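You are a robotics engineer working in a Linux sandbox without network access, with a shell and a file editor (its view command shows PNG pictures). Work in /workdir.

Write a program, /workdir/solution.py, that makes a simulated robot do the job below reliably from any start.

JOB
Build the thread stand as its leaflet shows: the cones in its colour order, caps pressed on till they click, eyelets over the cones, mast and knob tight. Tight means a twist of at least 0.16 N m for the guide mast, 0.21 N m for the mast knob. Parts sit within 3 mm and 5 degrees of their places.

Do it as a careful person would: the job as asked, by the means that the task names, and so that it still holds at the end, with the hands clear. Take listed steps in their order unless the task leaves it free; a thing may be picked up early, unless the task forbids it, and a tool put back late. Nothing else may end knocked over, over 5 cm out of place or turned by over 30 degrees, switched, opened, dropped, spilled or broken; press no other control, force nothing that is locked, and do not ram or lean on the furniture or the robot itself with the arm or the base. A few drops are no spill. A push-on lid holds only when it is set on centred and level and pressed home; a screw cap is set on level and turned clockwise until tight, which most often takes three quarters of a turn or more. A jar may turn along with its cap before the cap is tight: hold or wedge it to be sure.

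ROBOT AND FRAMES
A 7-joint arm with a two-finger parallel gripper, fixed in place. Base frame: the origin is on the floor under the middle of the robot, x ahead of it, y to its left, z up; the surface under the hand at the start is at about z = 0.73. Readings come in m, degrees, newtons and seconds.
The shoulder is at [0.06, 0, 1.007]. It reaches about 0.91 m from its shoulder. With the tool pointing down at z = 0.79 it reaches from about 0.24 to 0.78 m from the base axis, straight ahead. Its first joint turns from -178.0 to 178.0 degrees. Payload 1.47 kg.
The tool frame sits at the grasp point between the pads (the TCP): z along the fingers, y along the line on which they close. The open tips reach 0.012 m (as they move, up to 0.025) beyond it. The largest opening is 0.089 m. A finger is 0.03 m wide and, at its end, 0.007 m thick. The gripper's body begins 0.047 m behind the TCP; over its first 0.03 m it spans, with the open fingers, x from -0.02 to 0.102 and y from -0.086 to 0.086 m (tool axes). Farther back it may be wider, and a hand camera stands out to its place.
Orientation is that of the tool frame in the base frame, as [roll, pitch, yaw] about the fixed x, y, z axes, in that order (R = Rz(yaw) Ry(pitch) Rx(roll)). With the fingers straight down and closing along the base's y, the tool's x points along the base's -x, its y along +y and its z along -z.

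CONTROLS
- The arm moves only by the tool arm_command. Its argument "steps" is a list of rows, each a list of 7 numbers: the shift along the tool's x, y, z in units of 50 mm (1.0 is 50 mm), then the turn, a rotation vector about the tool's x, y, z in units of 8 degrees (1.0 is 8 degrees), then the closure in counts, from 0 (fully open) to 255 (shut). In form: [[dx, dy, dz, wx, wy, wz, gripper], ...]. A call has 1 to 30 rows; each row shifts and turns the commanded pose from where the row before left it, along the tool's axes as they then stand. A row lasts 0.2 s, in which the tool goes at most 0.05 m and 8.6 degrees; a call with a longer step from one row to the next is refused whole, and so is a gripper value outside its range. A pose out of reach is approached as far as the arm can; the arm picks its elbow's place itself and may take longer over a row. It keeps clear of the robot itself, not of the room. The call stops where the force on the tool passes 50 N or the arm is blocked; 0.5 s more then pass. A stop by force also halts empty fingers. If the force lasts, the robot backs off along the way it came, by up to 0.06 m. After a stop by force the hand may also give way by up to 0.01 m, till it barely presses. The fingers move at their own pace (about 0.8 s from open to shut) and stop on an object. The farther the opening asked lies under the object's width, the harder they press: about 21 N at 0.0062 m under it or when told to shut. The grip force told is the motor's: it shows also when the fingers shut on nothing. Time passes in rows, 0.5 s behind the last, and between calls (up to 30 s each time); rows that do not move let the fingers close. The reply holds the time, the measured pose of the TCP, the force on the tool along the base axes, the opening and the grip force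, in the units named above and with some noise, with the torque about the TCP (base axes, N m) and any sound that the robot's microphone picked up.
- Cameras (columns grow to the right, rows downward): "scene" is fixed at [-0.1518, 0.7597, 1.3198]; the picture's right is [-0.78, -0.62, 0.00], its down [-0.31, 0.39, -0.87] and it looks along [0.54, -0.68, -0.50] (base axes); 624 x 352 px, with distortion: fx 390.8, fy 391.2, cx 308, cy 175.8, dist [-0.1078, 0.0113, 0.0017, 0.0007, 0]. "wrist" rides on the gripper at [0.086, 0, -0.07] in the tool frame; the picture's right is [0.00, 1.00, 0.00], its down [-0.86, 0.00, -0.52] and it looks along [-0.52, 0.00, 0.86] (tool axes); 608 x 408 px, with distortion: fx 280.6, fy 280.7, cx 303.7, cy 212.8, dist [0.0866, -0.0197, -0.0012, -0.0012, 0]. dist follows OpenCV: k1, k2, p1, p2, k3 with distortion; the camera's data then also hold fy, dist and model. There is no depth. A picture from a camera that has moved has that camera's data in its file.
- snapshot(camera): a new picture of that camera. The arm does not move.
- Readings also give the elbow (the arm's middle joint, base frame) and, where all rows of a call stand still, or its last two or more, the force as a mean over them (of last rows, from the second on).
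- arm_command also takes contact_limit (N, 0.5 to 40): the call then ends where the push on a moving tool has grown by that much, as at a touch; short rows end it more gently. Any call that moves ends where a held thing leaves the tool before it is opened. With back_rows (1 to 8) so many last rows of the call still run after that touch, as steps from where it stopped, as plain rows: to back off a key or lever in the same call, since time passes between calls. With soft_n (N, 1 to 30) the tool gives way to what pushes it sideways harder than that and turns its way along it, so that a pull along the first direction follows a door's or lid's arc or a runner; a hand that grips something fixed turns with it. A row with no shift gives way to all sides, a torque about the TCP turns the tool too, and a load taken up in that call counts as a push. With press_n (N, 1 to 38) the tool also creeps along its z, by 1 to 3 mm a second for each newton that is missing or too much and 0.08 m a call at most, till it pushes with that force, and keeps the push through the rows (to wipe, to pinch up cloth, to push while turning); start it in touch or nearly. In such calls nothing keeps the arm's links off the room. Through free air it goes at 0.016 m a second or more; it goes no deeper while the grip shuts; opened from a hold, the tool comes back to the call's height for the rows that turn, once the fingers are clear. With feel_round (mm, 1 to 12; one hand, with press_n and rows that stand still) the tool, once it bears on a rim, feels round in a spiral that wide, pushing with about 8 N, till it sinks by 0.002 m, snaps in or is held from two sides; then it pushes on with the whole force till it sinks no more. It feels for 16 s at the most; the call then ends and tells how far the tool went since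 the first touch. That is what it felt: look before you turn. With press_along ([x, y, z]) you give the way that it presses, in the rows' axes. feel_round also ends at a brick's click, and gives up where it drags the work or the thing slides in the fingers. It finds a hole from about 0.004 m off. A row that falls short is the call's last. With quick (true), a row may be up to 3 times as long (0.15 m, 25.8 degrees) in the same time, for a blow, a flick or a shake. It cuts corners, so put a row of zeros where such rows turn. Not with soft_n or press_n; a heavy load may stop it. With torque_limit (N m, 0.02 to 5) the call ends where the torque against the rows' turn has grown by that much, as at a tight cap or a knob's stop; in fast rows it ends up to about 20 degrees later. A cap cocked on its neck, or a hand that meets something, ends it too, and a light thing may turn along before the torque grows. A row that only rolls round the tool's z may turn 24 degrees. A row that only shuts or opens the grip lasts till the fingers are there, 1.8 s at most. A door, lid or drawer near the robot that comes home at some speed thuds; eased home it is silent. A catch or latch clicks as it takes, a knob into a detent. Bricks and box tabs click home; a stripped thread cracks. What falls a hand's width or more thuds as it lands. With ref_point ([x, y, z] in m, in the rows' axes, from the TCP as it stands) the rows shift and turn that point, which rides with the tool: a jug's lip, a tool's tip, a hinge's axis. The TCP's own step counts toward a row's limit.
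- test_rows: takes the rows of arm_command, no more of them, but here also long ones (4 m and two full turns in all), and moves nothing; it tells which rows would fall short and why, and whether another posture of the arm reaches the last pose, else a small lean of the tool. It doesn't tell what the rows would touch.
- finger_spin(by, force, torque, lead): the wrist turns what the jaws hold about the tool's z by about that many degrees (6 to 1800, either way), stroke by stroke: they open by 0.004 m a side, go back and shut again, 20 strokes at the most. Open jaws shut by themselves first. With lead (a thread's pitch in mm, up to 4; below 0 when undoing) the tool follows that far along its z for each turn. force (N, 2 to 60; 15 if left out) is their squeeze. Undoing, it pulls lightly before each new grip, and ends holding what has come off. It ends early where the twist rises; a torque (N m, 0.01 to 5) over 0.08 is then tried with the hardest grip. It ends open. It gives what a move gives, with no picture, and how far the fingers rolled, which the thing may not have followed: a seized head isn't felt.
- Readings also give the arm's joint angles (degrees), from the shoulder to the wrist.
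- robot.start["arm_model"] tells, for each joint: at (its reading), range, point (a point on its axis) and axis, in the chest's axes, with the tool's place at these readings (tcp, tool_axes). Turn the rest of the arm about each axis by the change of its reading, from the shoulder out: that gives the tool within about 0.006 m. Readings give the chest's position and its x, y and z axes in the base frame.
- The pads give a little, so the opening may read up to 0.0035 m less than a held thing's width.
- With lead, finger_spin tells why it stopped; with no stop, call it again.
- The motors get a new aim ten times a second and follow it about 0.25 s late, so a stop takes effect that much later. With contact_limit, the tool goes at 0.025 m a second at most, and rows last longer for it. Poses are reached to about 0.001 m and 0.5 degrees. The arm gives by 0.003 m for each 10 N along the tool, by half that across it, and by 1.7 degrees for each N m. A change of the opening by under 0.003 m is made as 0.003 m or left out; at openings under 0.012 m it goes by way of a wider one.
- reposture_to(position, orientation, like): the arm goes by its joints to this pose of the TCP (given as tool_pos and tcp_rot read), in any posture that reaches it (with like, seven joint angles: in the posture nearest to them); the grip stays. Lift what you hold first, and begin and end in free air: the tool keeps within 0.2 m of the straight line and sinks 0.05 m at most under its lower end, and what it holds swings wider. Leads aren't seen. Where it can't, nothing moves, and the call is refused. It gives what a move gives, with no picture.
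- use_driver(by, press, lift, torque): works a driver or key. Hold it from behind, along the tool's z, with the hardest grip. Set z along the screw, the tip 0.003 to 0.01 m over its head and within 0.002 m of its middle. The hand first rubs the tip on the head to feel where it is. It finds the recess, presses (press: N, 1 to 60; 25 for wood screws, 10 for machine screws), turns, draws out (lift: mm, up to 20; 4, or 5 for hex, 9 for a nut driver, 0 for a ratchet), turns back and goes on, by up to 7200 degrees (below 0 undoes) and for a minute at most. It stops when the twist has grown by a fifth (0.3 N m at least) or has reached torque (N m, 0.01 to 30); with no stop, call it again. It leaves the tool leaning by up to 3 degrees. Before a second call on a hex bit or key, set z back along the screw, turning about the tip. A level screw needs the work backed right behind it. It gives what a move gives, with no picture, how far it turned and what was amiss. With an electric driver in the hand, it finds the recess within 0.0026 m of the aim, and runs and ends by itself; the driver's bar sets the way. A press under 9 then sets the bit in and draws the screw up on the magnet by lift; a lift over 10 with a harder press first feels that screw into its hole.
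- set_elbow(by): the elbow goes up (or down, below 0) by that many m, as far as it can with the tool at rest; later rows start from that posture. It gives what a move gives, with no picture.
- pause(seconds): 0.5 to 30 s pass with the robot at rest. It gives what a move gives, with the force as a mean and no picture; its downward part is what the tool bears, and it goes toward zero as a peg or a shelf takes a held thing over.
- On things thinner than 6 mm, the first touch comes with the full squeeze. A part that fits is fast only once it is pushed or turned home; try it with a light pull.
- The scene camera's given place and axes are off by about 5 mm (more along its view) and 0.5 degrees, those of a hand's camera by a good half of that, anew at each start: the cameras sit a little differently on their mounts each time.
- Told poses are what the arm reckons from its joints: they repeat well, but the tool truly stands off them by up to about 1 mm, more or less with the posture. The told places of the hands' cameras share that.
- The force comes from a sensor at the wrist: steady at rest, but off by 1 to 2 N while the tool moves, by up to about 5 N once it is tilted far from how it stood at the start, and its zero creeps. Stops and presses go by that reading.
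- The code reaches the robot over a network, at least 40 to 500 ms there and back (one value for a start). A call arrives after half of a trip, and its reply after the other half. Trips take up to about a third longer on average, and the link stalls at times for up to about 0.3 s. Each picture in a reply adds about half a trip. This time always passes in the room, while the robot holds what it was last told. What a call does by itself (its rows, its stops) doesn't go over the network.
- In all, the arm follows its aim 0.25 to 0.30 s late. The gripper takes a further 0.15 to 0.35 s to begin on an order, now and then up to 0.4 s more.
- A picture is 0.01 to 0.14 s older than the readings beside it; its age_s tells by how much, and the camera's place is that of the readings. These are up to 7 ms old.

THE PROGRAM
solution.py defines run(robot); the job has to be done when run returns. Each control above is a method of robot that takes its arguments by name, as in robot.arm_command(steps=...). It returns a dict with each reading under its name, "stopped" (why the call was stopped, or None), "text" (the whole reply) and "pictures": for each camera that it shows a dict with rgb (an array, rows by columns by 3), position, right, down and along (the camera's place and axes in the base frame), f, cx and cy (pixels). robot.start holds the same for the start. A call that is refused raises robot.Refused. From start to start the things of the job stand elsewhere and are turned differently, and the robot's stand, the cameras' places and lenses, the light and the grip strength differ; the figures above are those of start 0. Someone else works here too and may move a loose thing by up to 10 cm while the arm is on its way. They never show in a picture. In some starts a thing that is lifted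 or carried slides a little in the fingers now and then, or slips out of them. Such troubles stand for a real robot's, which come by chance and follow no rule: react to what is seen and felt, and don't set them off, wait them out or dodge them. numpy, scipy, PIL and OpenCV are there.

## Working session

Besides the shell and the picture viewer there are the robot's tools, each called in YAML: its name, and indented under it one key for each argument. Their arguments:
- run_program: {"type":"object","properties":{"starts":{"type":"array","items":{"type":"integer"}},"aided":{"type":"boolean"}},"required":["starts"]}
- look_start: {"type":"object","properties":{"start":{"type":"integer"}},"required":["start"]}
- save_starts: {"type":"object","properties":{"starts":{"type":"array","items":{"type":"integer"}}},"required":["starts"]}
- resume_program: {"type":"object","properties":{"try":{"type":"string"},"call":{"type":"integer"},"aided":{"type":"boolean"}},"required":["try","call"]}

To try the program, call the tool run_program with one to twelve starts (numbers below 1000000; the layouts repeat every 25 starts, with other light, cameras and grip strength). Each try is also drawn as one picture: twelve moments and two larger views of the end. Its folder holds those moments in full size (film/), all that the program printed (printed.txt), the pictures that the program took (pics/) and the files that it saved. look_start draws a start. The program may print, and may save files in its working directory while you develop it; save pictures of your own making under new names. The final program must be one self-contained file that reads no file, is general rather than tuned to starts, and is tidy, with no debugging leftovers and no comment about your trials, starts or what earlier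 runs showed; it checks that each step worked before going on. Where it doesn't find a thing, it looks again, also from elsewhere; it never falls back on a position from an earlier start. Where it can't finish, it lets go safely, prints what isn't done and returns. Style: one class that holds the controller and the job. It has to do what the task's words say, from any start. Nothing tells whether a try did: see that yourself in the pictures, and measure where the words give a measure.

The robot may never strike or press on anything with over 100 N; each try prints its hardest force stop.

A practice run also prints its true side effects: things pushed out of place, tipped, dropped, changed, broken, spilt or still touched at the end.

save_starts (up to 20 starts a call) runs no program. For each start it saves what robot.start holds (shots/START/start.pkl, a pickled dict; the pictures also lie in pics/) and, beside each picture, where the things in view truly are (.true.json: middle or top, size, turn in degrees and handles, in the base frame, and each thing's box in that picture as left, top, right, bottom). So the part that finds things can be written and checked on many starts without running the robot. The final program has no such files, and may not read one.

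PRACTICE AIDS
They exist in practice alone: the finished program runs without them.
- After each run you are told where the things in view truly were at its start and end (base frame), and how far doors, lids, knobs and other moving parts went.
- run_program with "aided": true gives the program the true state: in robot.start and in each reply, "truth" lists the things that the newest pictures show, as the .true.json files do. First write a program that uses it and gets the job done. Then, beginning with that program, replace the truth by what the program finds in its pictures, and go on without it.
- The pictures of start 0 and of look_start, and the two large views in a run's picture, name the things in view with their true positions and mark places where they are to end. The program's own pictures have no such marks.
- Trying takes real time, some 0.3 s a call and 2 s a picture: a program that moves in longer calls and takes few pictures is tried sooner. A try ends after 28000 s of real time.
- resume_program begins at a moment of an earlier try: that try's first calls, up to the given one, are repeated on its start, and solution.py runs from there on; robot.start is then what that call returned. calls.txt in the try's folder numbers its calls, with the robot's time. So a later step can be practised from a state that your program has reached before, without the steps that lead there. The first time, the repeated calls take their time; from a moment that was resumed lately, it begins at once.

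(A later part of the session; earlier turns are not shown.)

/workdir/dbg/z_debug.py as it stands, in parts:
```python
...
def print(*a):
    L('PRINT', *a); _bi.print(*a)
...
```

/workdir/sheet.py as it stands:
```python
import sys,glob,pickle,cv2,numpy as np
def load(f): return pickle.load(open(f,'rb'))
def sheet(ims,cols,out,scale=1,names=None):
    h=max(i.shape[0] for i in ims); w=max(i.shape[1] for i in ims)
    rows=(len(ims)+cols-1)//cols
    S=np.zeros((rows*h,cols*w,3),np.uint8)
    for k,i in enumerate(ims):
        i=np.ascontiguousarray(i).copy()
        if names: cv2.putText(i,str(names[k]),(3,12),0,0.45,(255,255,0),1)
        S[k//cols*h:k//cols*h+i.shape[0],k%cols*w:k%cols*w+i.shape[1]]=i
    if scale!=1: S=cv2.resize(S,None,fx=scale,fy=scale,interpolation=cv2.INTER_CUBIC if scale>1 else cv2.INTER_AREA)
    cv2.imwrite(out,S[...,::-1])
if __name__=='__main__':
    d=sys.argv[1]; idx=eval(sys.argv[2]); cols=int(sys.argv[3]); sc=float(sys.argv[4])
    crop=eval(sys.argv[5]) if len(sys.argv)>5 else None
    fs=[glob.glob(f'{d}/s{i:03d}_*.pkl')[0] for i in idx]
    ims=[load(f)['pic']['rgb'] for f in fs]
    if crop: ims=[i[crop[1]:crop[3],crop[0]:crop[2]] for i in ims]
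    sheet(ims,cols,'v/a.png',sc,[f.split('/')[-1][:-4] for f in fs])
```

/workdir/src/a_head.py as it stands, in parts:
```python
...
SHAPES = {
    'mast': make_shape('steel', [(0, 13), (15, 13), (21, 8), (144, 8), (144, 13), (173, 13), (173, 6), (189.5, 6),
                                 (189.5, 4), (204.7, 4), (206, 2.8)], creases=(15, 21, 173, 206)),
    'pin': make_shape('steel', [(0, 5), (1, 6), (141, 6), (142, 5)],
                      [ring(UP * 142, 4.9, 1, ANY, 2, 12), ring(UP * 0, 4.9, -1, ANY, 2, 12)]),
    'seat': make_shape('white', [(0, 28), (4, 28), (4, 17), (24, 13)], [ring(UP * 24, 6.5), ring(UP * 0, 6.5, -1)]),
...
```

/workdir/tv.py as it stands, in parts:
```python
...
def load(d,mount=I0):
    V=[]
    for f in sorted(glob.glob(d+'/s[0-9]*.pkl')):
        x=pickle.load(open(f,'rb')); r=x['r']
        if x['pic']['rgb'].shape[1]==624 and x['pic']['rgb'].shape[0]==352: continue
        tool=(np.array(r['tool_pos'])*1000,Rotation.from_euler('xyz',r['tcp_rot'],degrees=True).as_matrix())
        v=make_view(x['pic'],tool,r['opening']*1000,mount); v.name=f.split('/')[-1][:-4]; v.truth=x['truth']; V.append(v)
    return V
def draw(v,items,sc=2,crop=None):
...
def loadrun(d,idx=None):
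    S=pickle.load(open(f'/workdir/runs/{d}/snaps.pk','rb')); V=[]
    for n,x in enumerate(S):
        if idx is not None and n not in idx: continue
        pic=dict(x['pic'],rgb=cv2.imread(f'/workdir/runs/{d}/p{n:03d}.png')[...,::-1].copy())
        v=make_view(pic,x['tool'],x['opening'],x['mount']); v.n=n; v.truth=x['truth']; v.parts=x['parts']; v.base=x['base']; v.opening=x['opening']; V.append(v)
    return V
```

View /workdir/runs/012_start20/film.png

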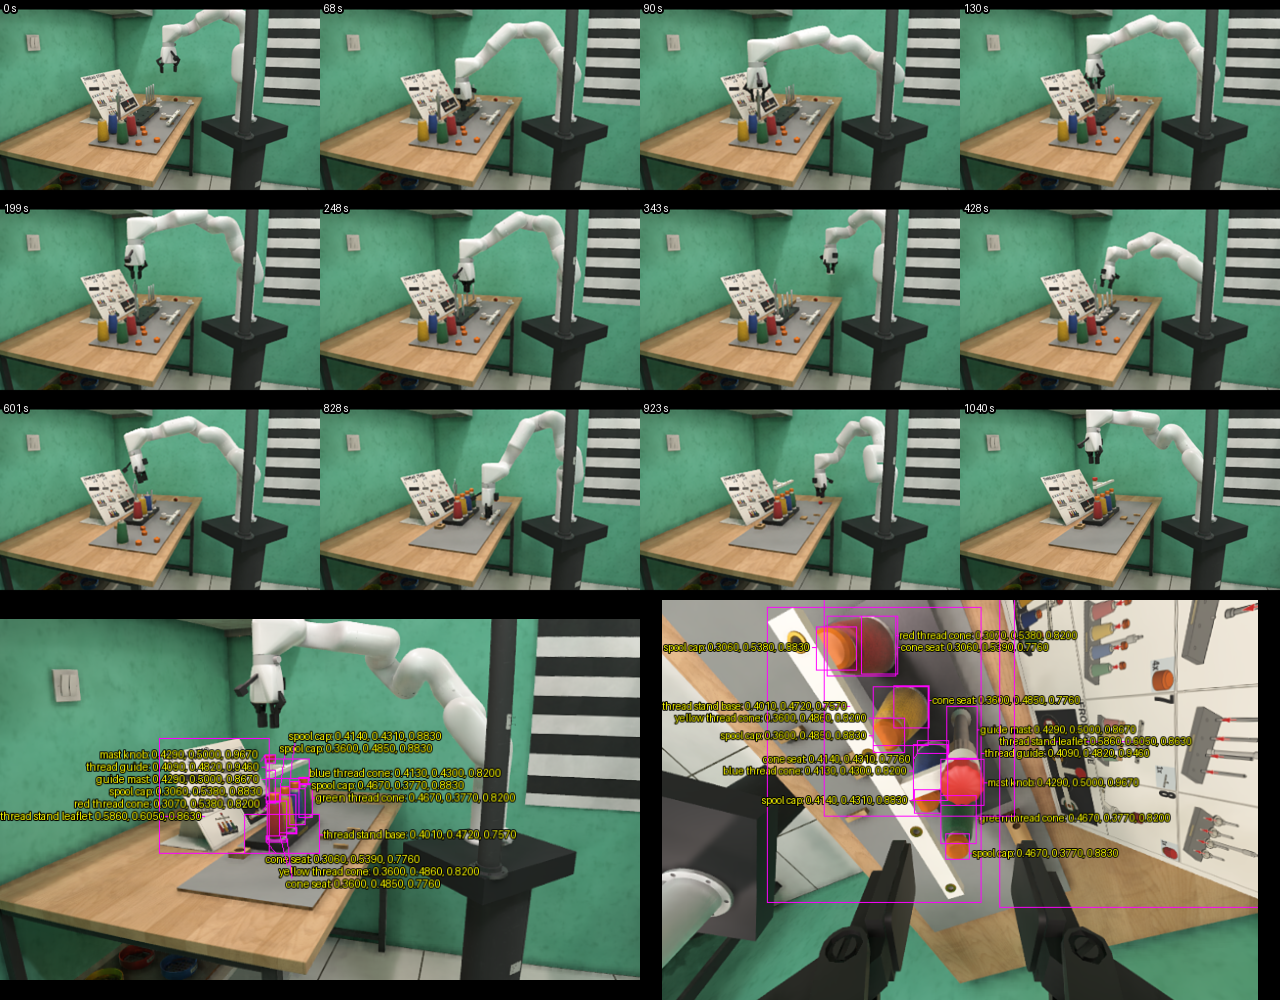

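```bash
cd /workdir && cat > lg.sh <<'E'
#!/bin/bash
# usage: lg.sh run pattern [from] [to]
awk -v a=${3:-0} -v b=${4:-99999} '$1+0>=a && $1+0<=b' runs/$1/log.txt | grep -E "$2" | sed -E 's/ +/ /g; s/\[ /[/g; s/ \]/]/g; s/off\(tool\)/off/; s/ cpu [0-9.]+$//' | cut -c1-${W:-170}
E
chmod +x lg.sh; ./lg.sh 012_start20 "STEP|hold|aim|peck|PRINT|examine|sits|press|reach|spin|snap\b.*heard|heard"
```

```text
 80 c30 === STEP mast [60. 0. 0.] real 129
 86 c34 examine mast True [10] [292.7 647.6 843.1] tilt 0.0 q0.80
 97 c41 hold mast moved [-1.4 -0.5 -0.1] [0.4 -0.1 0.] [429.4 500.5 919.9] tilt 0.8 q0.94 sh0.85
 97 c41 aim [429.5 500.6 765.3] off -0.07 -0.08
 104 c46 peck mast ON off -0.45 -0.12 over rim -7.1
 165 c73 . finger_spin [429.4 500.2 931.9] F [-0.1 -0.5 -0.7] Tz 0.01 o38.5 fingers rolled: 1.0 strokes: 2 stopped: the twist at the wrist rose to the torque asked for
 166 c75 sits mast True [429.4 500.7 868.3] tilt 0.0 q0.91
 166 c75 === STEP pin [0. 114. 0.] real 304
 171 c79 examine pin True [13] [577.4 364.2 811.3] err [0.4 1.2 1.3] tilt 0.0/0 q0.81
 187 c87 hold pin moved [-0.3 0.3 -0.] [-0.1 -0.1 -0.] [307.2 538.5 876.7] err [0.2 0.5 0.7] tilt 0.2/0 q0.74 sh0.72
 187 c87 aim [306.5 538.8 745.3] off -0.10 0.11
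 194 c91 peck pin ON off 0.40 0.11 over rim -20.0
 197 c94 sits pin True [306.4 538.8 816.3] err [0.4 0.8 1.3] tilt 0.0/0 q0.86
 197 c94 === STEP pin [0. 38. 0.] real 347
 204 c98 examine pin True [16] [610. 331.2 811.3] err [0. 0.2 1.3] tilt 0.0/0 q0.78
 218 c106 hold pin moved [-0.5 0.2 -0.1] [-0. -0.2 -0.] [360.2 485. 875.7] err [0.2 -0. 0.7] tilt 0.1/0 q0.85 sh0.80
 218 c106 aim [360.4 485. 745.3] off -0.25 0.06
 222 c108 peck pin miss off -0.24 0.51 over rim -1.8
 226 c111 peck pin ON off 0.06 0.13 over rim -18.2
 229 c114 sits pin True [360.2 485.1 816.3] err [0.2 1.1 1.3] tilt 0.0/0 q0.90
 229 c114 === STEP pin [0. -38. 0.] real 397
 236 c118 examine pin True [19] [642.2 299.1 811.3] err [0.2 1.1 1.3] tilt 0.0/0 q0.77
 248 c126 hold pin moved [-0.3 -0.1 -0.] [0.1 -0.1 0.] [415.1 431.9 876.9] err [0.1 -0.1 0.9] tilt 0.4/0 q0.88 sh0.76
 248 c126 aim [414. 431.1 745.3] off -0.25 0.02
 255 c130 peck pin ON off 0.05 0.26 over rim -19.7
 258 c133 sits pin True [413.9 431.4 816.3] err [-0.1 0.4 1.3] tilt 0.0/0 q0.86
 258 c133 === STEP pin [0. -114. 0.] real 443
 263 c137 examine pin True [22] [675. 266.5 811.3] err [-0. 0.5 1.3] tilt 0.0/0 q0.87
 275 c144 hold pin moved [0.3 0. 0.] [0. 0.1 -0.] [467.6 377.9 876.1] err [0.6 -0.1 1.1] tilt 0.1/0 q0.84 sh0.79
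 275 c144 aim [467.8 377.7 745.3] off -0.01 0.18
 280 c147 peck pin miss off -0.19 0.15 over rim -1.6
 283 c149 peck pin ON off 0.46 0.05 over rim -18.7
 286 c152 sits pin True [467.7 377.6 816.3] err [-0.3 0.6 1.3] tilt 0.0/0 q0.85
 286 c152 === STEP seat [0. 114. 0.] real 490
 292 c156 examine seat True [25] [556.3 288.9 752.3] err [0.3 -0.1 1.3] tilt 0.0/0 q0.74
 306 c164 hold seat moved [0.1 0. -0.4] [-0. 0.1 0.] [306.5 539.2 969.2] err [0.5 0.2 1.2] tilt 0.2/0 q0.66 sh0.91
 306 c164 aim [306.3 538.9 887.3] off 0.13 -0.06
 315 c167 peck seat ON off 0.47 -0.04 over rim -69.2
 317 c170 sits seat True [306.4 538.8 777.3] err [0.4 -0.2 1.3] tilt 0.0/0 q0.76
 317 c170 === STEP seat [0. 38. 0.] real 531
 330 c176 examine seat True [28, 29] [523.6 44.4 752.2] err [0.6 0.4 1.2] tilt 0.0/0 q1.00
 333 c179 examine seat True [28, 29, 30] [523.6 44.3 752.1] err [0.6 0.3 1.1] tilt 0.0/0 q1.00
 347 c186 hold seat moved [0.5 0.3 -0.1] [0. -0. 0.] [359.9 485.3 969.] err [0.9 0.3 2.] tilt 0.2/0 q0.62 sh0.89
 347 c186 aim [360.7 484.9 887.3] off 0.25 0.51
 355 c189 peck seat ON off -0.93 0.30 over rim -69.8
 359 c192 sits seat True [360.2 485.1 777.3] err [0.2 1.1 1.3] tilt 0.0/0 q0.81
 359 c192 === STEP seat [0. -38. 0.] real 591
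 365 c194 . 18r [674.7 277.7 1011.7] F [-0.6 0.1 -1.2] Tz 0.02 o88.9 out of reach, approached as far as the arm can: row 16 (row 16: the arm is stretched; short by 0.025 
 366 c195 . 4r [675.8 273.7 1010.7] F [-0.5 -0.3 -0.8] Tz 0.02 o88.9 out of reach, approached as far as the arm can: row 1 (row 1: the arm is stretched; short by 0.006 m 
 366 c195 PRINT Trying again, as the arm fell short of a pose.
 367 c197 . 5r [675.3 272.2 1014.5] F [-0.3 -0.4 -0.6] Tz 0.01 o88.9 out of reach, approached as far as the arm can: row 1 (row 1: the arm is stretched; short by 0.005 m 
 391 c212 examine seat True [36, 37] [715.1 206.3 752.1] err [0.1 0.3 1.1] tilt 0.0/0 q1.00
 395 c215 examine seat True [36, 37, 38] [715.1 206.1 752.] err [0.1 0.1 1.] tilt 0.0/0 q1.00
 408 c222 hold seat moved [0.2 -0.2 -0.8] [-0. 0.1 0.] [414.6 432.5 969.8] err [0.6 0.5 1.8] tilt 0.1/0 q0.66 sh0.86
 408 c222 aim [414.4 431.3 887.3] off 0.29 0.39
 417 c225 peck seat ON off 0.03 0.41 over rim -69.7
 419 c228 sits seat True [413.9 431.4 777.3] err [-0.1 0.4 1.3] tilt 0.0/0 q0.81
 419 c228 === STEP seat [0. -114. 0.] real 674
 432 c234 examine seat True [41, 42] [691.8 327.2 749.9] err [-0.2 0.2 0.9] tilt 14.9/15 q0.99
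 440 c237 examine seat True [41, 42, 43] [691.9 327.2 750.2] err [-0.1 0.2 1.2] tilt 14.9/15 q0.99
 453 c244 hold seat moved [0.4 -0.4 0.4] [-0.3 0.3 0.2] [468.5 378.7 968.5] err [0.5 -0.3 1.5] tilt 0.8/2 q0.27 sh0.81
 453 c244 aim [467.9 377.5 887.3] off 0.27 0.09
 467 c250 peck seat ON off 0.09 -0.70 over rim -121.6
 470 c253 sits seat False [467.7 377.6 777.3] err [0.7 -0.4 1.3] tilt 0.0/0 q0.48
 480 c261 sits seat True [467.7 377.6 777.3] err [0.7 -0.4 1.3] tilt 0.0/0 q0.56
 480 c261 === STEP red [0. 114. 0.] real 765
 487 c265 examine red True [48] [173.5 626.1 792.2] err [0.5 0.1 1.2] tilt 0.0/0 q0.92
 498 c272 hold red moved [-0.2 -0.5 -0.2] [0.2 -0.2 0.] [305.7 539.3 964.1] err [0.7 0.3 2.1] tilt 0.6/0 q0.87 sh0.87
 498 c272 aim [306.4 538.8 769.3] off 0.00 0.00
 509 c275 peck red ON off 0.20 0.36 over rim -118.0
 512 c278 sits red True [306.4 538.8 821.3] err [-0.6 0.8 1.3] tilt 0.0/0 q0.74
 512 c278 === STEP yellow [0. 38. 0.] real 820
 518 c282 examine yellow True [51] [169.9 764.2 792.2] err [-0.1 0.2 1.2] tilt 0.0/0 q0.89
 528 c287 . 5r [170.9 760.1 951.] F [0. -0.4 -1.2] Tz 0.01 o40.7 out of reach, approached as far as the arm can: row 4 (row 4: the arm is stretched; short by 0.029 m and 
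 530 c289 hold yellow moved [-0.8 -0.6 -0.4] [0.2 -0.2 -0.1] [360.6 484.6 964.3] err [0.6 0.6 1.3] tilt 0.3/0 q0.63 sh0.79
 530 c289 aim [360.2 485.1 769.3] off 0.00 0.00
 541 c292 peck yellow ON off -1.96 0.36 over rim -117.6
 544 c295 sits yellow False [360.2 485.1 821.3] err [0.2 -0.9 1.3] tilt 0.0/0 q0.67
 554 c303 sits yellow True [360.2 485.1 821.3] err [0.2 -0.9 1.3] tilt 0.0/0 q0.73
 554 c303 === STEP blue [0. -38. 0.] real 897
 561 c307 examine blue True [56] [236.9 697.1 792.3] err [-0.1 0.1 1.3] tilt 0.0/0 q0.64
 571 c312 . 8r [235.3 694.9 1021.9] F [-0.4 -0.8 -1.5] Tz 0.01 o40.5 out of reach, approached as far as the arm can: row 6 (row 6: the arm is stretched; short by 0.004 m 
 575 c315 hold blue moved [0.2 0.3 -0.3] [-0.2 0.2 -0.] [414. 430.9 965.5] err [-0. -0.1 1.5] tilt 0.3/0 q0.61 sh0.84
 575 c315 aim [413.9 431.4 769.3] off 0.00 0.00
 586 c318 peck blue ON off 0.33 1.00 over rim -117.7
 589 c321 sits blue False [413.9 431.4 821.3] err [0.9 1.4 1.3] tilt 0.0/0 q0.43
 601 c329 sits blue True [413.9 431.4 821.3] err [0.9 1.4 1.3] tilt 0.0/0 q0.71
 601 c329 === STEP green [0. -114. 0.] real 976
 605 c331 . 12r [270.7 609.7 1014.4] F [-0.3 -0.3 0.2] Tz 0.01 o58.7 out of reach, approached as far as the arm can: row 7 (row 7: the arm is stretched; short by 0.01 m a
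 606 c332 . 6r [256. 618.5 1013.2] F [-0.2 -0.6 -1.1] Tz 0.02 o58.7 out of reach, approached as far as the arm can: row 2 (row 2: the arm is stretched; short by 0.037 m a
 606 c332 PRINT Trying again, as the arm fell short of a pose.
 608 c334 . 5r [255.7 617.9 1015.4] F [-0.2 -0.6 -1.2] Tz 0.01 o72.8 out of reach, approached as far as the arm can: row 1 (row 1: the arm is stretched; short by 0.006 m 
 628 c344 . 4r [118. 688.2 973.2] F [-0.3 -1.1 -0.5] Tz 0.01 o58.7 out of reach, approached as far as the arm can: row 4 (row 4: the arm is stretched; short by 0.013 m an
 629 c345 . 1r [113.5 689.1 973.8] F [0.1 -1.6 -0.7] Tz 0.0 o58.7 out of reach, approached as far as the arm can: row 1 (row 1: the arm is stretched; short by 0.01 m and 
 631 c347 examine green True [64] [105.8 693.7 792.3] err [-0.2 0.7 1.3] tilt 0.0/0 q0.89
 640 c352 . 8r [105. 692.7 958.5] F [-0.3 -0.9 -1.6] Tz 0.02 o41.6 out of reach, approached as far as the arm can: row 4 (row 4: the arm is stretched; short by 0.016 m an
 646 c355 hold green moved [-1.2 -0.6 0.2] [0.2 -1. 0.] [468.4 377.5 965.5] err [0.4 0.5 1.5] tilt 1.2/1 q0.87 sh0.84
 646 c355 aim [467.7 377.6 769.3] off 0.00 0.00
 656 c358 peck green ON off -0.38 0.05 over rim -118.3
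 659 c361 sits green True [467.7 377.6 821.3] err [0.7 0.6 1.3] tilt 0.0/0 q0.84
 659 c361 === STEP cap [0. 114. 0.] real 1069
 666 c365 examine cap True [67] [207.9 552.7 749.3] err [0.9 0.7 1.3] tilt 0.0/0 q0.94
 678 c372 hold cap moved [0. -0.1 -0.1] [0. -0.2 0.] [306.7 539.2 936.6] err [-0.3 0.2 1.6] tilt 0.3/0 q0.99 sh0.83
 678 c372 aim [306.6 538.9 887.3] off 0.22 0.01
 686 c378 peck cap ON off 0.47 -0.40 over rim -10.5
 696 c387 . 2r [306.1 538.9 900.6] F [-0.2 -1.5 13.6] Tz 0.02 o27.5 heard: snap
 697 c388 pressed True [306.6 538.7 900.6] [-0.5 -1. 10.1]
 700 c391 sits cap True [306.4 538.8 884.3] err [0.4 0.8 1.3] tilt 0.0/0 q0.99
 700 c391 === STEP cap [0. 38. 0.] real 1196
 705 c394 examine cap True [70] [44.3 555.2 749.3] err [0.3 1.2 1.3] tilt 0.0/0 q0.99
 718 c401 hold cap moved [-0.1 0. -0.] [-0. -0.2 -0.] [360.8 485.2 937.2] err [0.8 0.2 1.2] tilt 0.3/0 q0.97 sh0.84
 718 c401 aim [360.5 486.3 887.3] off 0.93 -0.80
 724 c405 peck cap ON off -0.00 0.38 over rim -10.8
 734 c414 . 2r [360.4 485.8 900.7] F [-0.7 -1.4 14.] Tz 0.02 o27.3 heard: snap
 735 c415 pressed True [359.9 484.8 900.5] [-0.1 -0.8 9.3]
 739 c418 sits cap True [360.2 485.1 884.3] err [0.2 0.1 1.3] tilt 0.0/0 q0.96
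 739 c418 === STEP cap [0. -38. 0.] real 1318
 746 c421 examine cap True [73] [55.6 638.4 749.3] tilt 0.0 q0.96
 759 c429 hold cap moved [-0.8 -0.5 -0.4] [-0. -0.1 -0.] [414.4 432.3 936.5] tilt 0.2 q0.96 sh0.83
 759 c429 aim [414.4 431.1 887.3] off 0.40 -0.38
 764 c432 peck cap ON off 0.42 -0.15 over rim -10.6
 774 c441 . 2r [414.3 429.7 900.6] F [-0.4 -0.8 14.1] Tz 0.02 o27.9 heard: snap
 775 c442 pressed True [413.8 429.7 900.6] [0.4 -0.2 8.4]
 779 c445 sits cap True [413.9 431.4 884.3] tilt 0.0 q0.99
 779 c445 === STEP cap [0. -114. 0.] real 1433
 785 c449 examine cap True [76] [145.4 571.2 749.3] err [0.4 0.2 1.3] tilt 0.0/0 q0.94
 799 c457 hold cap moved [-0. -0.3 -0.1] [0. -0.1 0.] [467.5 378.5 937.2] err [0.5 0.5 1.2] tilt 0.2/0 q0.67 sh0.81
 799 c457 aim [467.7 377.9 887.3] off -0.16 -0.22
 804 c460 peck cap ON off 0.21 0.21 over rim -10.4
 814 c469 . 2r [468. 376.4 900.4] F [-0.1 -1.5 14.7] Tz 0.01 o27.5 heard: snap
 815 c470 pressed True [467.6 377.1 900.6] [0.6 -1.3 9.2]
 819 c473 sits cap True [467.7 377.6 884.3] err [0.7 0.6 1.3] tilt 0.0/0 q0.98
 819 c473 === STEP guide [60. 0. 0.] real 1546
 824 c476 examine guide True [79] [288.5 359.6 762.] err [0.5 0.6 1.] tilt 0.0/0 q0.94
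 836 c483 hold guide moved [-0.3 0. 0.4] [-0.2 -0.3 -0.] [411. 482. 1015.8] err [1. 0. 0.8] tilt 0.2/0 q0.93 sh0.78
 836 c483 aim [429.9 500.8 971.3] off 0.43 0.27
 842 c486 peck guide miss off -0.13 0.05 over rim -4.3
 846 c489 peck guide miss off 0.22 -0.04 over rim 1.6
 848 c490 peck guide miss off -0.83 0.12 over rim 0.0
 853 c494 peck guide ON off 0.85 -0.32 over rim -15.8
 856 c497 sits guide True [410. 481.2 948.3] err [0. 0.2 3.3] tilt 0.0/3 q0.43
 856 c497 === STEP knob [60. 0. 0.] real 1621
 869 c503 examine knob True [82, 83] [653.8 88.1 746.3] tilt 90.0 q0.70
 875 c506 examine knob True [82, 83, 84] [651.3 90.9 746.3] tilt 90.0 q0.75
 882 c509 examine knob True [82, 83, 85] [651.5 91.1 745.9] tilt 90.0 q0.84
 898 c516 hold knob moved [0.4 0.6 0.2] [0. -0. 0.] [538.3 123. 789.3] tilt 19.4 q0.84 sh0.63
 923 c530 examine knob True [90] [538.8 117.6 751.3] tilt 0.0 q1.00
 942 c538 hold knob moved [-0.1 0.1 0.4] [-0. 0.1 0.] [429.1 500.2 1022.3] tilt 0.2 q0.98 sh0.73
 942 c538 aim [429.1 500.5 971.3] off 0.38 -0.14
 947 c541 peck knob ON off -0.43 -0.20 over rim -6.7
1037 c583 . finger_spin [429.1 499.9 985.7] F [0. -1. -0.9] Tz 0.01 o44.4 fingers rolled: 10.0 strokes: 2 stopped: the twist at the wrist rose to the torque asked for
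1039 c585 sits knob True [429.4 500.7 969.3] tilt 0.0 q0.96
1039 c585 PRINT The thread stand is built.
```

```bash
cd /workdir && W=130 ./lg.sh 012_start0 "STEP|hold|aim|peck|PRINT|examine|sits|plan|snap|took" 165 520 | head -120; python3 - <<'E'
import pickle
S=pickle.load(open('/workdir/runs/012_start20/snaps.pk','rb'))
for n,x in enumerate(S):
    if n>=79: print(n,[(t['centre'],t['yaw'],t['tilt']) for t in x['truth'] if 'guide' in t['name'] and 'thread' in t['name']], len(x['truth']))
E
```

```text
 169 c70 snap 10 [557.3 50.6 976.3] wrist 202 J [13 6 -7 109 1 66 -23]
 169 c70 sits mast True [557.3 50.4 867.8] tilt 0.0 q0.88
 169 c70 === STEP pin [0. 114. 0.] real 321
 169 c70 plan pin cost 1.0 pick [527.4 -16.6 844.6 258.5 -0.1 -0.1] place [467.2 20.6 849.3 259.4 0. -0.] lift 0.0 lean -0 open 29
 174 c74 snap 11 [565.9 -151.7 915.2] wrist 258 J [-4 14 -14 109 4 57 -81]
 174 c74 examine pin True [11] [565.4 -151.3 810.8] err [0.4 -0.3 0.8] tilt 0.0/0 q0.77
 174 c74 plan pin cost 0.1 pick [527.6 -16.7 844.3 260.9 0. 0.] place [467.2 20.6 849.3 259.4 0. -0.] lift 0.0 lean 0 open 29
 184 c78 took pin o11.9 grasp [-0.4 0. 104.6]
 192 c82 snap 12 [498.2 164.6 909.3] wrist 260 J [14 3 6 123 0 53 -79]
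 192 c82 hold pin moved [-0.9 -0.5 -0.1] [0.1 -0.3 0.] [498.2 163.8 875.8] err [0.2 -0.2 0.8] tilt 0.2/0 q0.79 sh0.77
 192 c82 aim [497.2 164.1 744.8] off -0.32 -0.12
 199 c86 peck pin ON off -0.41 -0.34 over rim -19.9
 202 c89 snap 13 [497.4 165.1 894.7] wrist 260 J [14 4 7 124 -1 51 -79]
 202 c89 sits pin True [497.3 164.4 815.8] err [0.3 0.4 0.8] tilt 0.0/0 q0.90
 202 c89 === STEP pin [0. 38. 0.] real 371
 202 c89 plan pin cost 1.7 pick [542.3 -21.3 844. 258.5 0.2 0.3] place [446.2 11.4 849.3 278.6 0. -0.] lift 0.0 lean 0 open 29
 209 c93 snap 14 [565.7 -197. 915.6] wrist 258 J [-10 17 -12 104 4 59 -81]
 209 c93 examine pin True [14] [565.4 -197.6 810.8] err [0.4 -0.6 0.8] tilt 0.0/0 q0.78
 209 c93 plan pin cost 1.6 pick [542.7 -21.3 844.3 263.9 0. 0.] place [446.2 11.4 849.3 278.6 0. -0.] lift 0.0 lean 0 open 29
 218 c97 took pin o11.9 grasp [-0.4 -0. 104.6]
 224 c101 snap 15 [497.4 87.2 909.1] wrist 279 J [6 -1 6 128 0 53 -99]
 224 c101 hold pin moved [0.6 0.1 0.1] [-0. 0.2 0.] [497.6 87.1 875.4] err [0.6 0.1 2.4] tilt 0.2/0 q0.83 sh0.80
 224 c101 aim [497.4 88.3 744.8] off -0.19 0.05
 231 c104 peck pin ON off -0.19 -0.13 over rim -18.3
 234 c107 snap 16 [496.9 88.5 896.] wrist 278 J [6 1 6 128 0 51 -98]
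 234 c107 sits pin True [497.3 88.4 815.8] err [0.3 0.4 0.8] tilt 0.0/0 q0.90
 234 c107 === STEP pin [0. -38. 0.] real 417
 234 c107 plan pin cost 1.8 pick [582.3 -29.8 841.5 281.2 0.1 0.1] place [437.5 1.6 849.3 178.4 -0. 0.] lift 0.0 lean -0 open 29
 241 c111 snap 17 [565.9 -288.8 912.4] wrist 281 J [-19 25 -12 94 6 62 -105]
 241 c111 examine pin True [17] [565.3 -289.3 810.8] err [0.3 -0.3 0.8] tilt 0.0/0 q0.77
 241 c111 plan pin cost 1.9 pick [582.3 -29.8 844.3 285.9 -0. -0.] place [437.5 1.6 849.3 178.4 -0. 0.] lift 0.0 lean -0 open 29
 250 c115 took pin o11.5 grasp [0.2 -0. 104.1]
 257 c119 snap 18 [496.6 11.8 908.7] wrist 178 J [2 -2 0 129 0 53 2]
 257 c119 hold pin moved [-0.1 0.1 -0.] [-0. -0.1 -0.] [496.6 11.7 875.6] err [-0.4 -0.3 12.6] tilt 0.4/0 q0.91 sh0.71
 257 c119 aim [497. 12.1 744.8] off -0.29 0.32
 265 c124 peck pin miss off 1.76 0.08 over rim -8.3
 270 c128 peck pin miss off 0.26 0.35 over rim -8.2
 273 c131 peck pin miss off 0.75 -0.03 over rim -8.1
 277 c134 peck pin miss off 0.16 -0.05 over rim -8.1
 281 c137 peck pin miss off -0.88 -0.13 over rim -8.1
 287 c142 peck pin miss off 0.13 -0.73 over rim -8.3
 293 c147 peck pin miss off -0.48 0.39 over rim -8.2
 298 c152 peck pin miss off 0.13 -0.53 over rim -8.0
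 306 c158 peck pin miss off 0.41 0.80 over rim -8.1
 312 c164 peck pin miss off -0.22 -0.47 over rim -8.4
 319 c170 peck pin miss off 0.71 0.84 over rim -7.9
 323 c173 peck pin miss off 0.22 0.92 over rim 0.2
 328 c178 snap 19 [497.2 12.7 909.1] wrist 179 J [2 -2 0 129 0 53 2]
 328 c178 hold pin moved [-0.3 -0.2 -0.] [0. -0.1 0.] [501.1 12.8 883.9] err [2.1 0.8 19.9] tilt 0.3/3 q0.91 sh0.71
 328 c178 aim [497.2 12. 744.8] off -0.17 0.37
 334 c183 peck pin miss off -0.58 0.11 over rim 18.1
 338 c186 peck pin miss off 0.89 -0.29 over rim 18.2
 341 c188 peck pin miss off 1.29 0.11 over rim 18.3
 343 c190 peck pin miss off 0.59 0.51 over rim 18.2
 346 c192 peck pin miss off 0.89 -0.29 over rim 18.1
 348 c194 peck pin miss off 0.49 -0.09 over rim 18.3
 352 c197 peck pin miss off 0.28 -0.89 over rim 18.2
 355 c199 peck pin miss off 0.48 -0.89 over rim 18.0
 357 c201 peck pin miss off 0.19 -0.29 over rim 18.2
 361 c204 peck pin miss off -0.21 0.21 over rim 18.0
 366 c207 peck pin miss off -0.32 -0.79 over rim -1.0
 371 c211 peck pin miss off -0.08 0.63 over rim -1.1
 376 c216 snap 20 [497.3 12.5 909.1] wrist 178 J [2 -2 0 129 0 53 2]
 376 c216 hold pin moved [-0.3 0.2 -0.] [-0.1 -0.1 -0.] [501. 12.5 883.9] err [2. 0.5 18.9] tilt 0.3/2 q0.92 sh0.71
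 376 c216 aim [497.2 12. 744.8] off -0.17 0.40
 381 c218 peck pin miss off 0.32 0.23 over rim -1.6
 383 c220 peck pin miss off 0.21 0.13 over rim 0.3
 386 c222 peck pin miss off 0.17 0.13 over rim 0.2
 388 c224 peck pin miss off 0.17 -0.47 over rim 0.3
 391 c226 peck pin miss off -0.39 0.03 over rim 0.3
 394 c228 peck pin miss off -0.09 0.13 over rim 0.3
 398 c231 peck pin miss off -0.30 0.13 over rim 0.2
 401 c234 peck pin miss off -0.16 0.79 over rim 0.2
 406 c238 peck pin miss off 0.01 -0.51 over rim 0.2
 411 c242 peck pin miss off 1.71 -0.41 over rim 0.3
 414 c244 peck pin miss off 1.81 0.29 over rim 0.2
 418 c248 peck pin miss off 0.57 0.42 over rim 0.2
 421 c250 PRINT Trying again, as the pin would not go on.
 437 c259 snap 21 [579.8 -263.8 989.9] wrist 267 J [-18 22 -11 85 4 73 -90]
 441 c261 snap 22 [591. -304.1 989.3] wrist 180 J [-13 30 -24 75 12 77 -7]
 445 c263 snap 23 [543.7 -310.9 989.3] wrist 78 J [2 26 -44 87 18 75 91]
 456 c268 snap 24 [565.6 -369.4 929.5] wrist 75 J [-27 33 -13 78 8 70 101]
 460 c270 snap 25 [570.2 -369.8 929.5] wrist 180 J [-38 34 3 77 -2 70 1]
 460 c270 examine pin True [24, 25] [567.4 -368.1 754.1] err [0.4 -0.1 1.1] tilt 75.1/105 q0.93
 460 c270 plan pin cost 23.5 pick [608.1 -33.6 768.4 124.6 -15.1 -0.3] place [441. 1.1 850.4 129. 46. 38.6] lift 0.0 lean -60 open
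 466 c273 snap 26 [567.2 -336. 817.7] wrist 125 J [-23 32 -8 102 -13 39 69]
 466 c273 examine pin True [24, 25, 26] [567.5 -367.9 754.] err [0.5 0.1 1.] tilt 74.8/105 q0.97
 466 c273 plan pin cost 22.5 pick [608.1 -33.5 768.3 124.6 -14.8 -0.3] place [440.9 1.1 850.4 128.9 46. 38.6] lift 0.0 lean -60 op
 474 c277 took pin o11.5 grasp [89. 0. 58.4]
 481 c281 snap 27 [500.4 8.2 909.9] wrist 129 J [-26 38 14 86 26 107 34]
 481 c281 hold pin moved [-0.8 0.4 -0.] [-0.1 -0.3 0.2] [496.4 12.8 875.4] err [0.4 -0.2 0.4] tilt 0.5/180 q0.91 sh0.82
 481 c281 aim [497.4 11.7 744.8] off 0.30 0.45
 490 c287 peck pin ON off -0.30 -0.14 over rim -20.2
 493 c290 snap 28 [501.1 7.2 895.5] wrist 129 J [-26 39 13 86 25 105 33]
 493 c290 sits pin False [497.3 12.4 815.8] err [0.3 0.4 0.8] tilt 0.0/180 q0.96
 500 c294 snap 29 [502.5 21.4 953.] wrist 59 J [-10 -4 13 124 1 60 120]
 508 c298 snap 30 [485.1 12.1 952.4] wrist 180 J [-3 -8 4 128 0 60 0]
 508 c298 sits pin True [497.3 12.4 815.8] err [0.3 0.4 0.8] tilt 0.0/180 q0.78
 508 c298 === STEP pin [0. -114. 0.] real 1041
 508 c298 plan pin cost 0.1 pick [552. -25.6 845.3 184. 0. 0.] place [441.9 -8.3 849.3 188.3 -0. 0.] lift 0.0 lean 0 open 29
 512 c301 snap 31 [557.9 -238.5 916.2] wrist 184 J [-18 18 -9 102 3 60 -6]
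 512 c301 examine pin True [31] [557.7 -239.2 810.8] err [-3.3 1.8 0.8] tilt 0.0/5 q0.78
 512 c301 plan pin cost 0.1 pick [552.2 -25.7 844.3 188.1 -0. -0.] place [441.9 -8.3 849.3 188.3 -0. 0.] lift 0.0 lean 0 open 29
79 [([0.288, 0.359, 0.761], -45.0, 0)] 16
80 [([0.41, 0.482, 1.015], -45.0, 0)] 16
81 [([0.41, 0.481, 0.945], -45.0, 3)] 16
82 [([0.41, 0.481, 0.945], -45.0, 3)] 16
83 [([0.41, 0.481, 0.945], -45.0, 3)] 16
84 [([0.41, 0.481, 0.945], -45.0, 3)] 16
85 [([0.41, 0.481, 0.945], -45.0, 3)] 16
86 [([0.41, 0.481, 0.945], -45.0, 3)] 16
87 [([0.41, 0.481, 0.945], -46.0, 3)] 16
88 [([0.41, 0.481, 0.945], -46.0, 3)] 16
89 [([0.41, 0.481, 0.945], -46.0, 3)] 16
90 [([0.41, 0.481, 0.945], -46.0, 3)] 16
91 [([0.41, 0.481, 0.945], -46.0, 3)] 16
92 [([0.409, 0.482, 0.946], -48.0, 0)] 16
```

```bash
cd /workdir && ./lg.sh 012_start20 "." 836 857; ./lg.sh 012_start20 "." 683 700 | head -20; cat > t24.py <<'E'
from tv import *
ims=[]
V=loadrun('012_start0',(15,18,19,20))
for v in V:
    p=[x[1] for x in v.parts if x[2]][0]
    ims.append(draw(v,[(SHAPES['pin'],p)],2)[150:,450:770])
sheet(ims,4,'v/a.png')
E
python3 t24.py
```

```text
 836 c483 snap 80 [408.8 479.7 1032.] wrist 171 J [62 24 -10 75 4 81 6]
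 836 c483 hold guide moved [-0.3 0. 0.4] [-0.2 -0.3 -0.] [411. 482. 1015.8] err [1. 0. 0.8] tilt 0.2/0 q0.93 sh0.78
 836 c483 aim [429.9 500.8 971.3] off 0.43 0.27
 841 c485 . 14r [407.7 478.5 978.2] F [-0.2 -1.2 -1.7] Tz 0.02 o16.1
 842 c486 . 5r [408.1 479.1 977.4] F [-0.3 -1.4 -1.4] Tz 0.01 o16.1 stopped in row 3: TOUCH
 842 c486 peck guide miss off -0.13 0.05 over rim -4.3
 846 c489 . 3r [406.3 477.5 978.5] F [0.5 0. -0.4] Tz 0.03 o16.1 stopped in row 3: TOUCH
 846 c489 peck guide miss off 0.22 -0.04 over rim 1.6
 848 c490 . 2r [406.3 477.3 978.6] F [1.1 0.6 0.1] Tz 0.05 o16.1 stopped in row 2: TOUCH
 848 c490 peck guide miss off -0.83 0.12 over rim 0.0
 851 c493 . 3r [406.9 478.2 976.7] F [1.4 -0.2 -0.9] Tz 0.02 o16.1
 853 c494 . 5r [407.2 478.9 962.9] F [0.4 -1.7 -0.2] Tz 0.0 o16.1 stopped in row 5: TOUCH
 853 c494 peck guide ON off 0.85 -0.32 over rim -15.8
 856 c497 snap 81 [406.6 478.3 1008.] wrist 171 J [61 23 -9 80 3 76 7]
 856 c497 sits guide True [410. 481.2 948.3] err [0. 0.2 3.3] tilt 0.0/3 q0.43
 856 c497 === STEP knob [60. 0. 0.] real 1621
 684 c377 . 6r [306.7 538.6 910.2] F [-0.2 -0.7 -1.] Tz 0.01 o27.5
 686 c378 . 4r [306.6 539.3 902.] F [-0.3 -0.5 -0.1] Tz 0.0 o27.5 stopped in row 4: TOUCH
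 686 c378 peck cap ON off 0.47 -0.40 over rim -10.5
 696 c387 . 2r [306.1 538.9 900.6] F [-0.2 -1.5 13.6] Tz 0.02 o27.5 heard: snap
 697 c388 pressed True [306.6 538.7 900.6] [-0.5 -1. 10.1]
 700 c391 snap 69 [305.8 537.4 937.6] wrist 139 J [66 25 0 89 0 66 41]
 700 c391 sits cap True [306.4 538.8 884.3] err [0.4 0.8 1.3] tilt 0.0/0 q0.99
 700 c391 === STEP cap [0. 38. 0.] real 1196
 700 c391 plan cap cost 2.8 pick [554.9 91.6 765.7 137.2 1.1 1.8] place [570.4 58.3 901.7 156.8 -0. -0.] lift 0.0 lean -0 open 45
```

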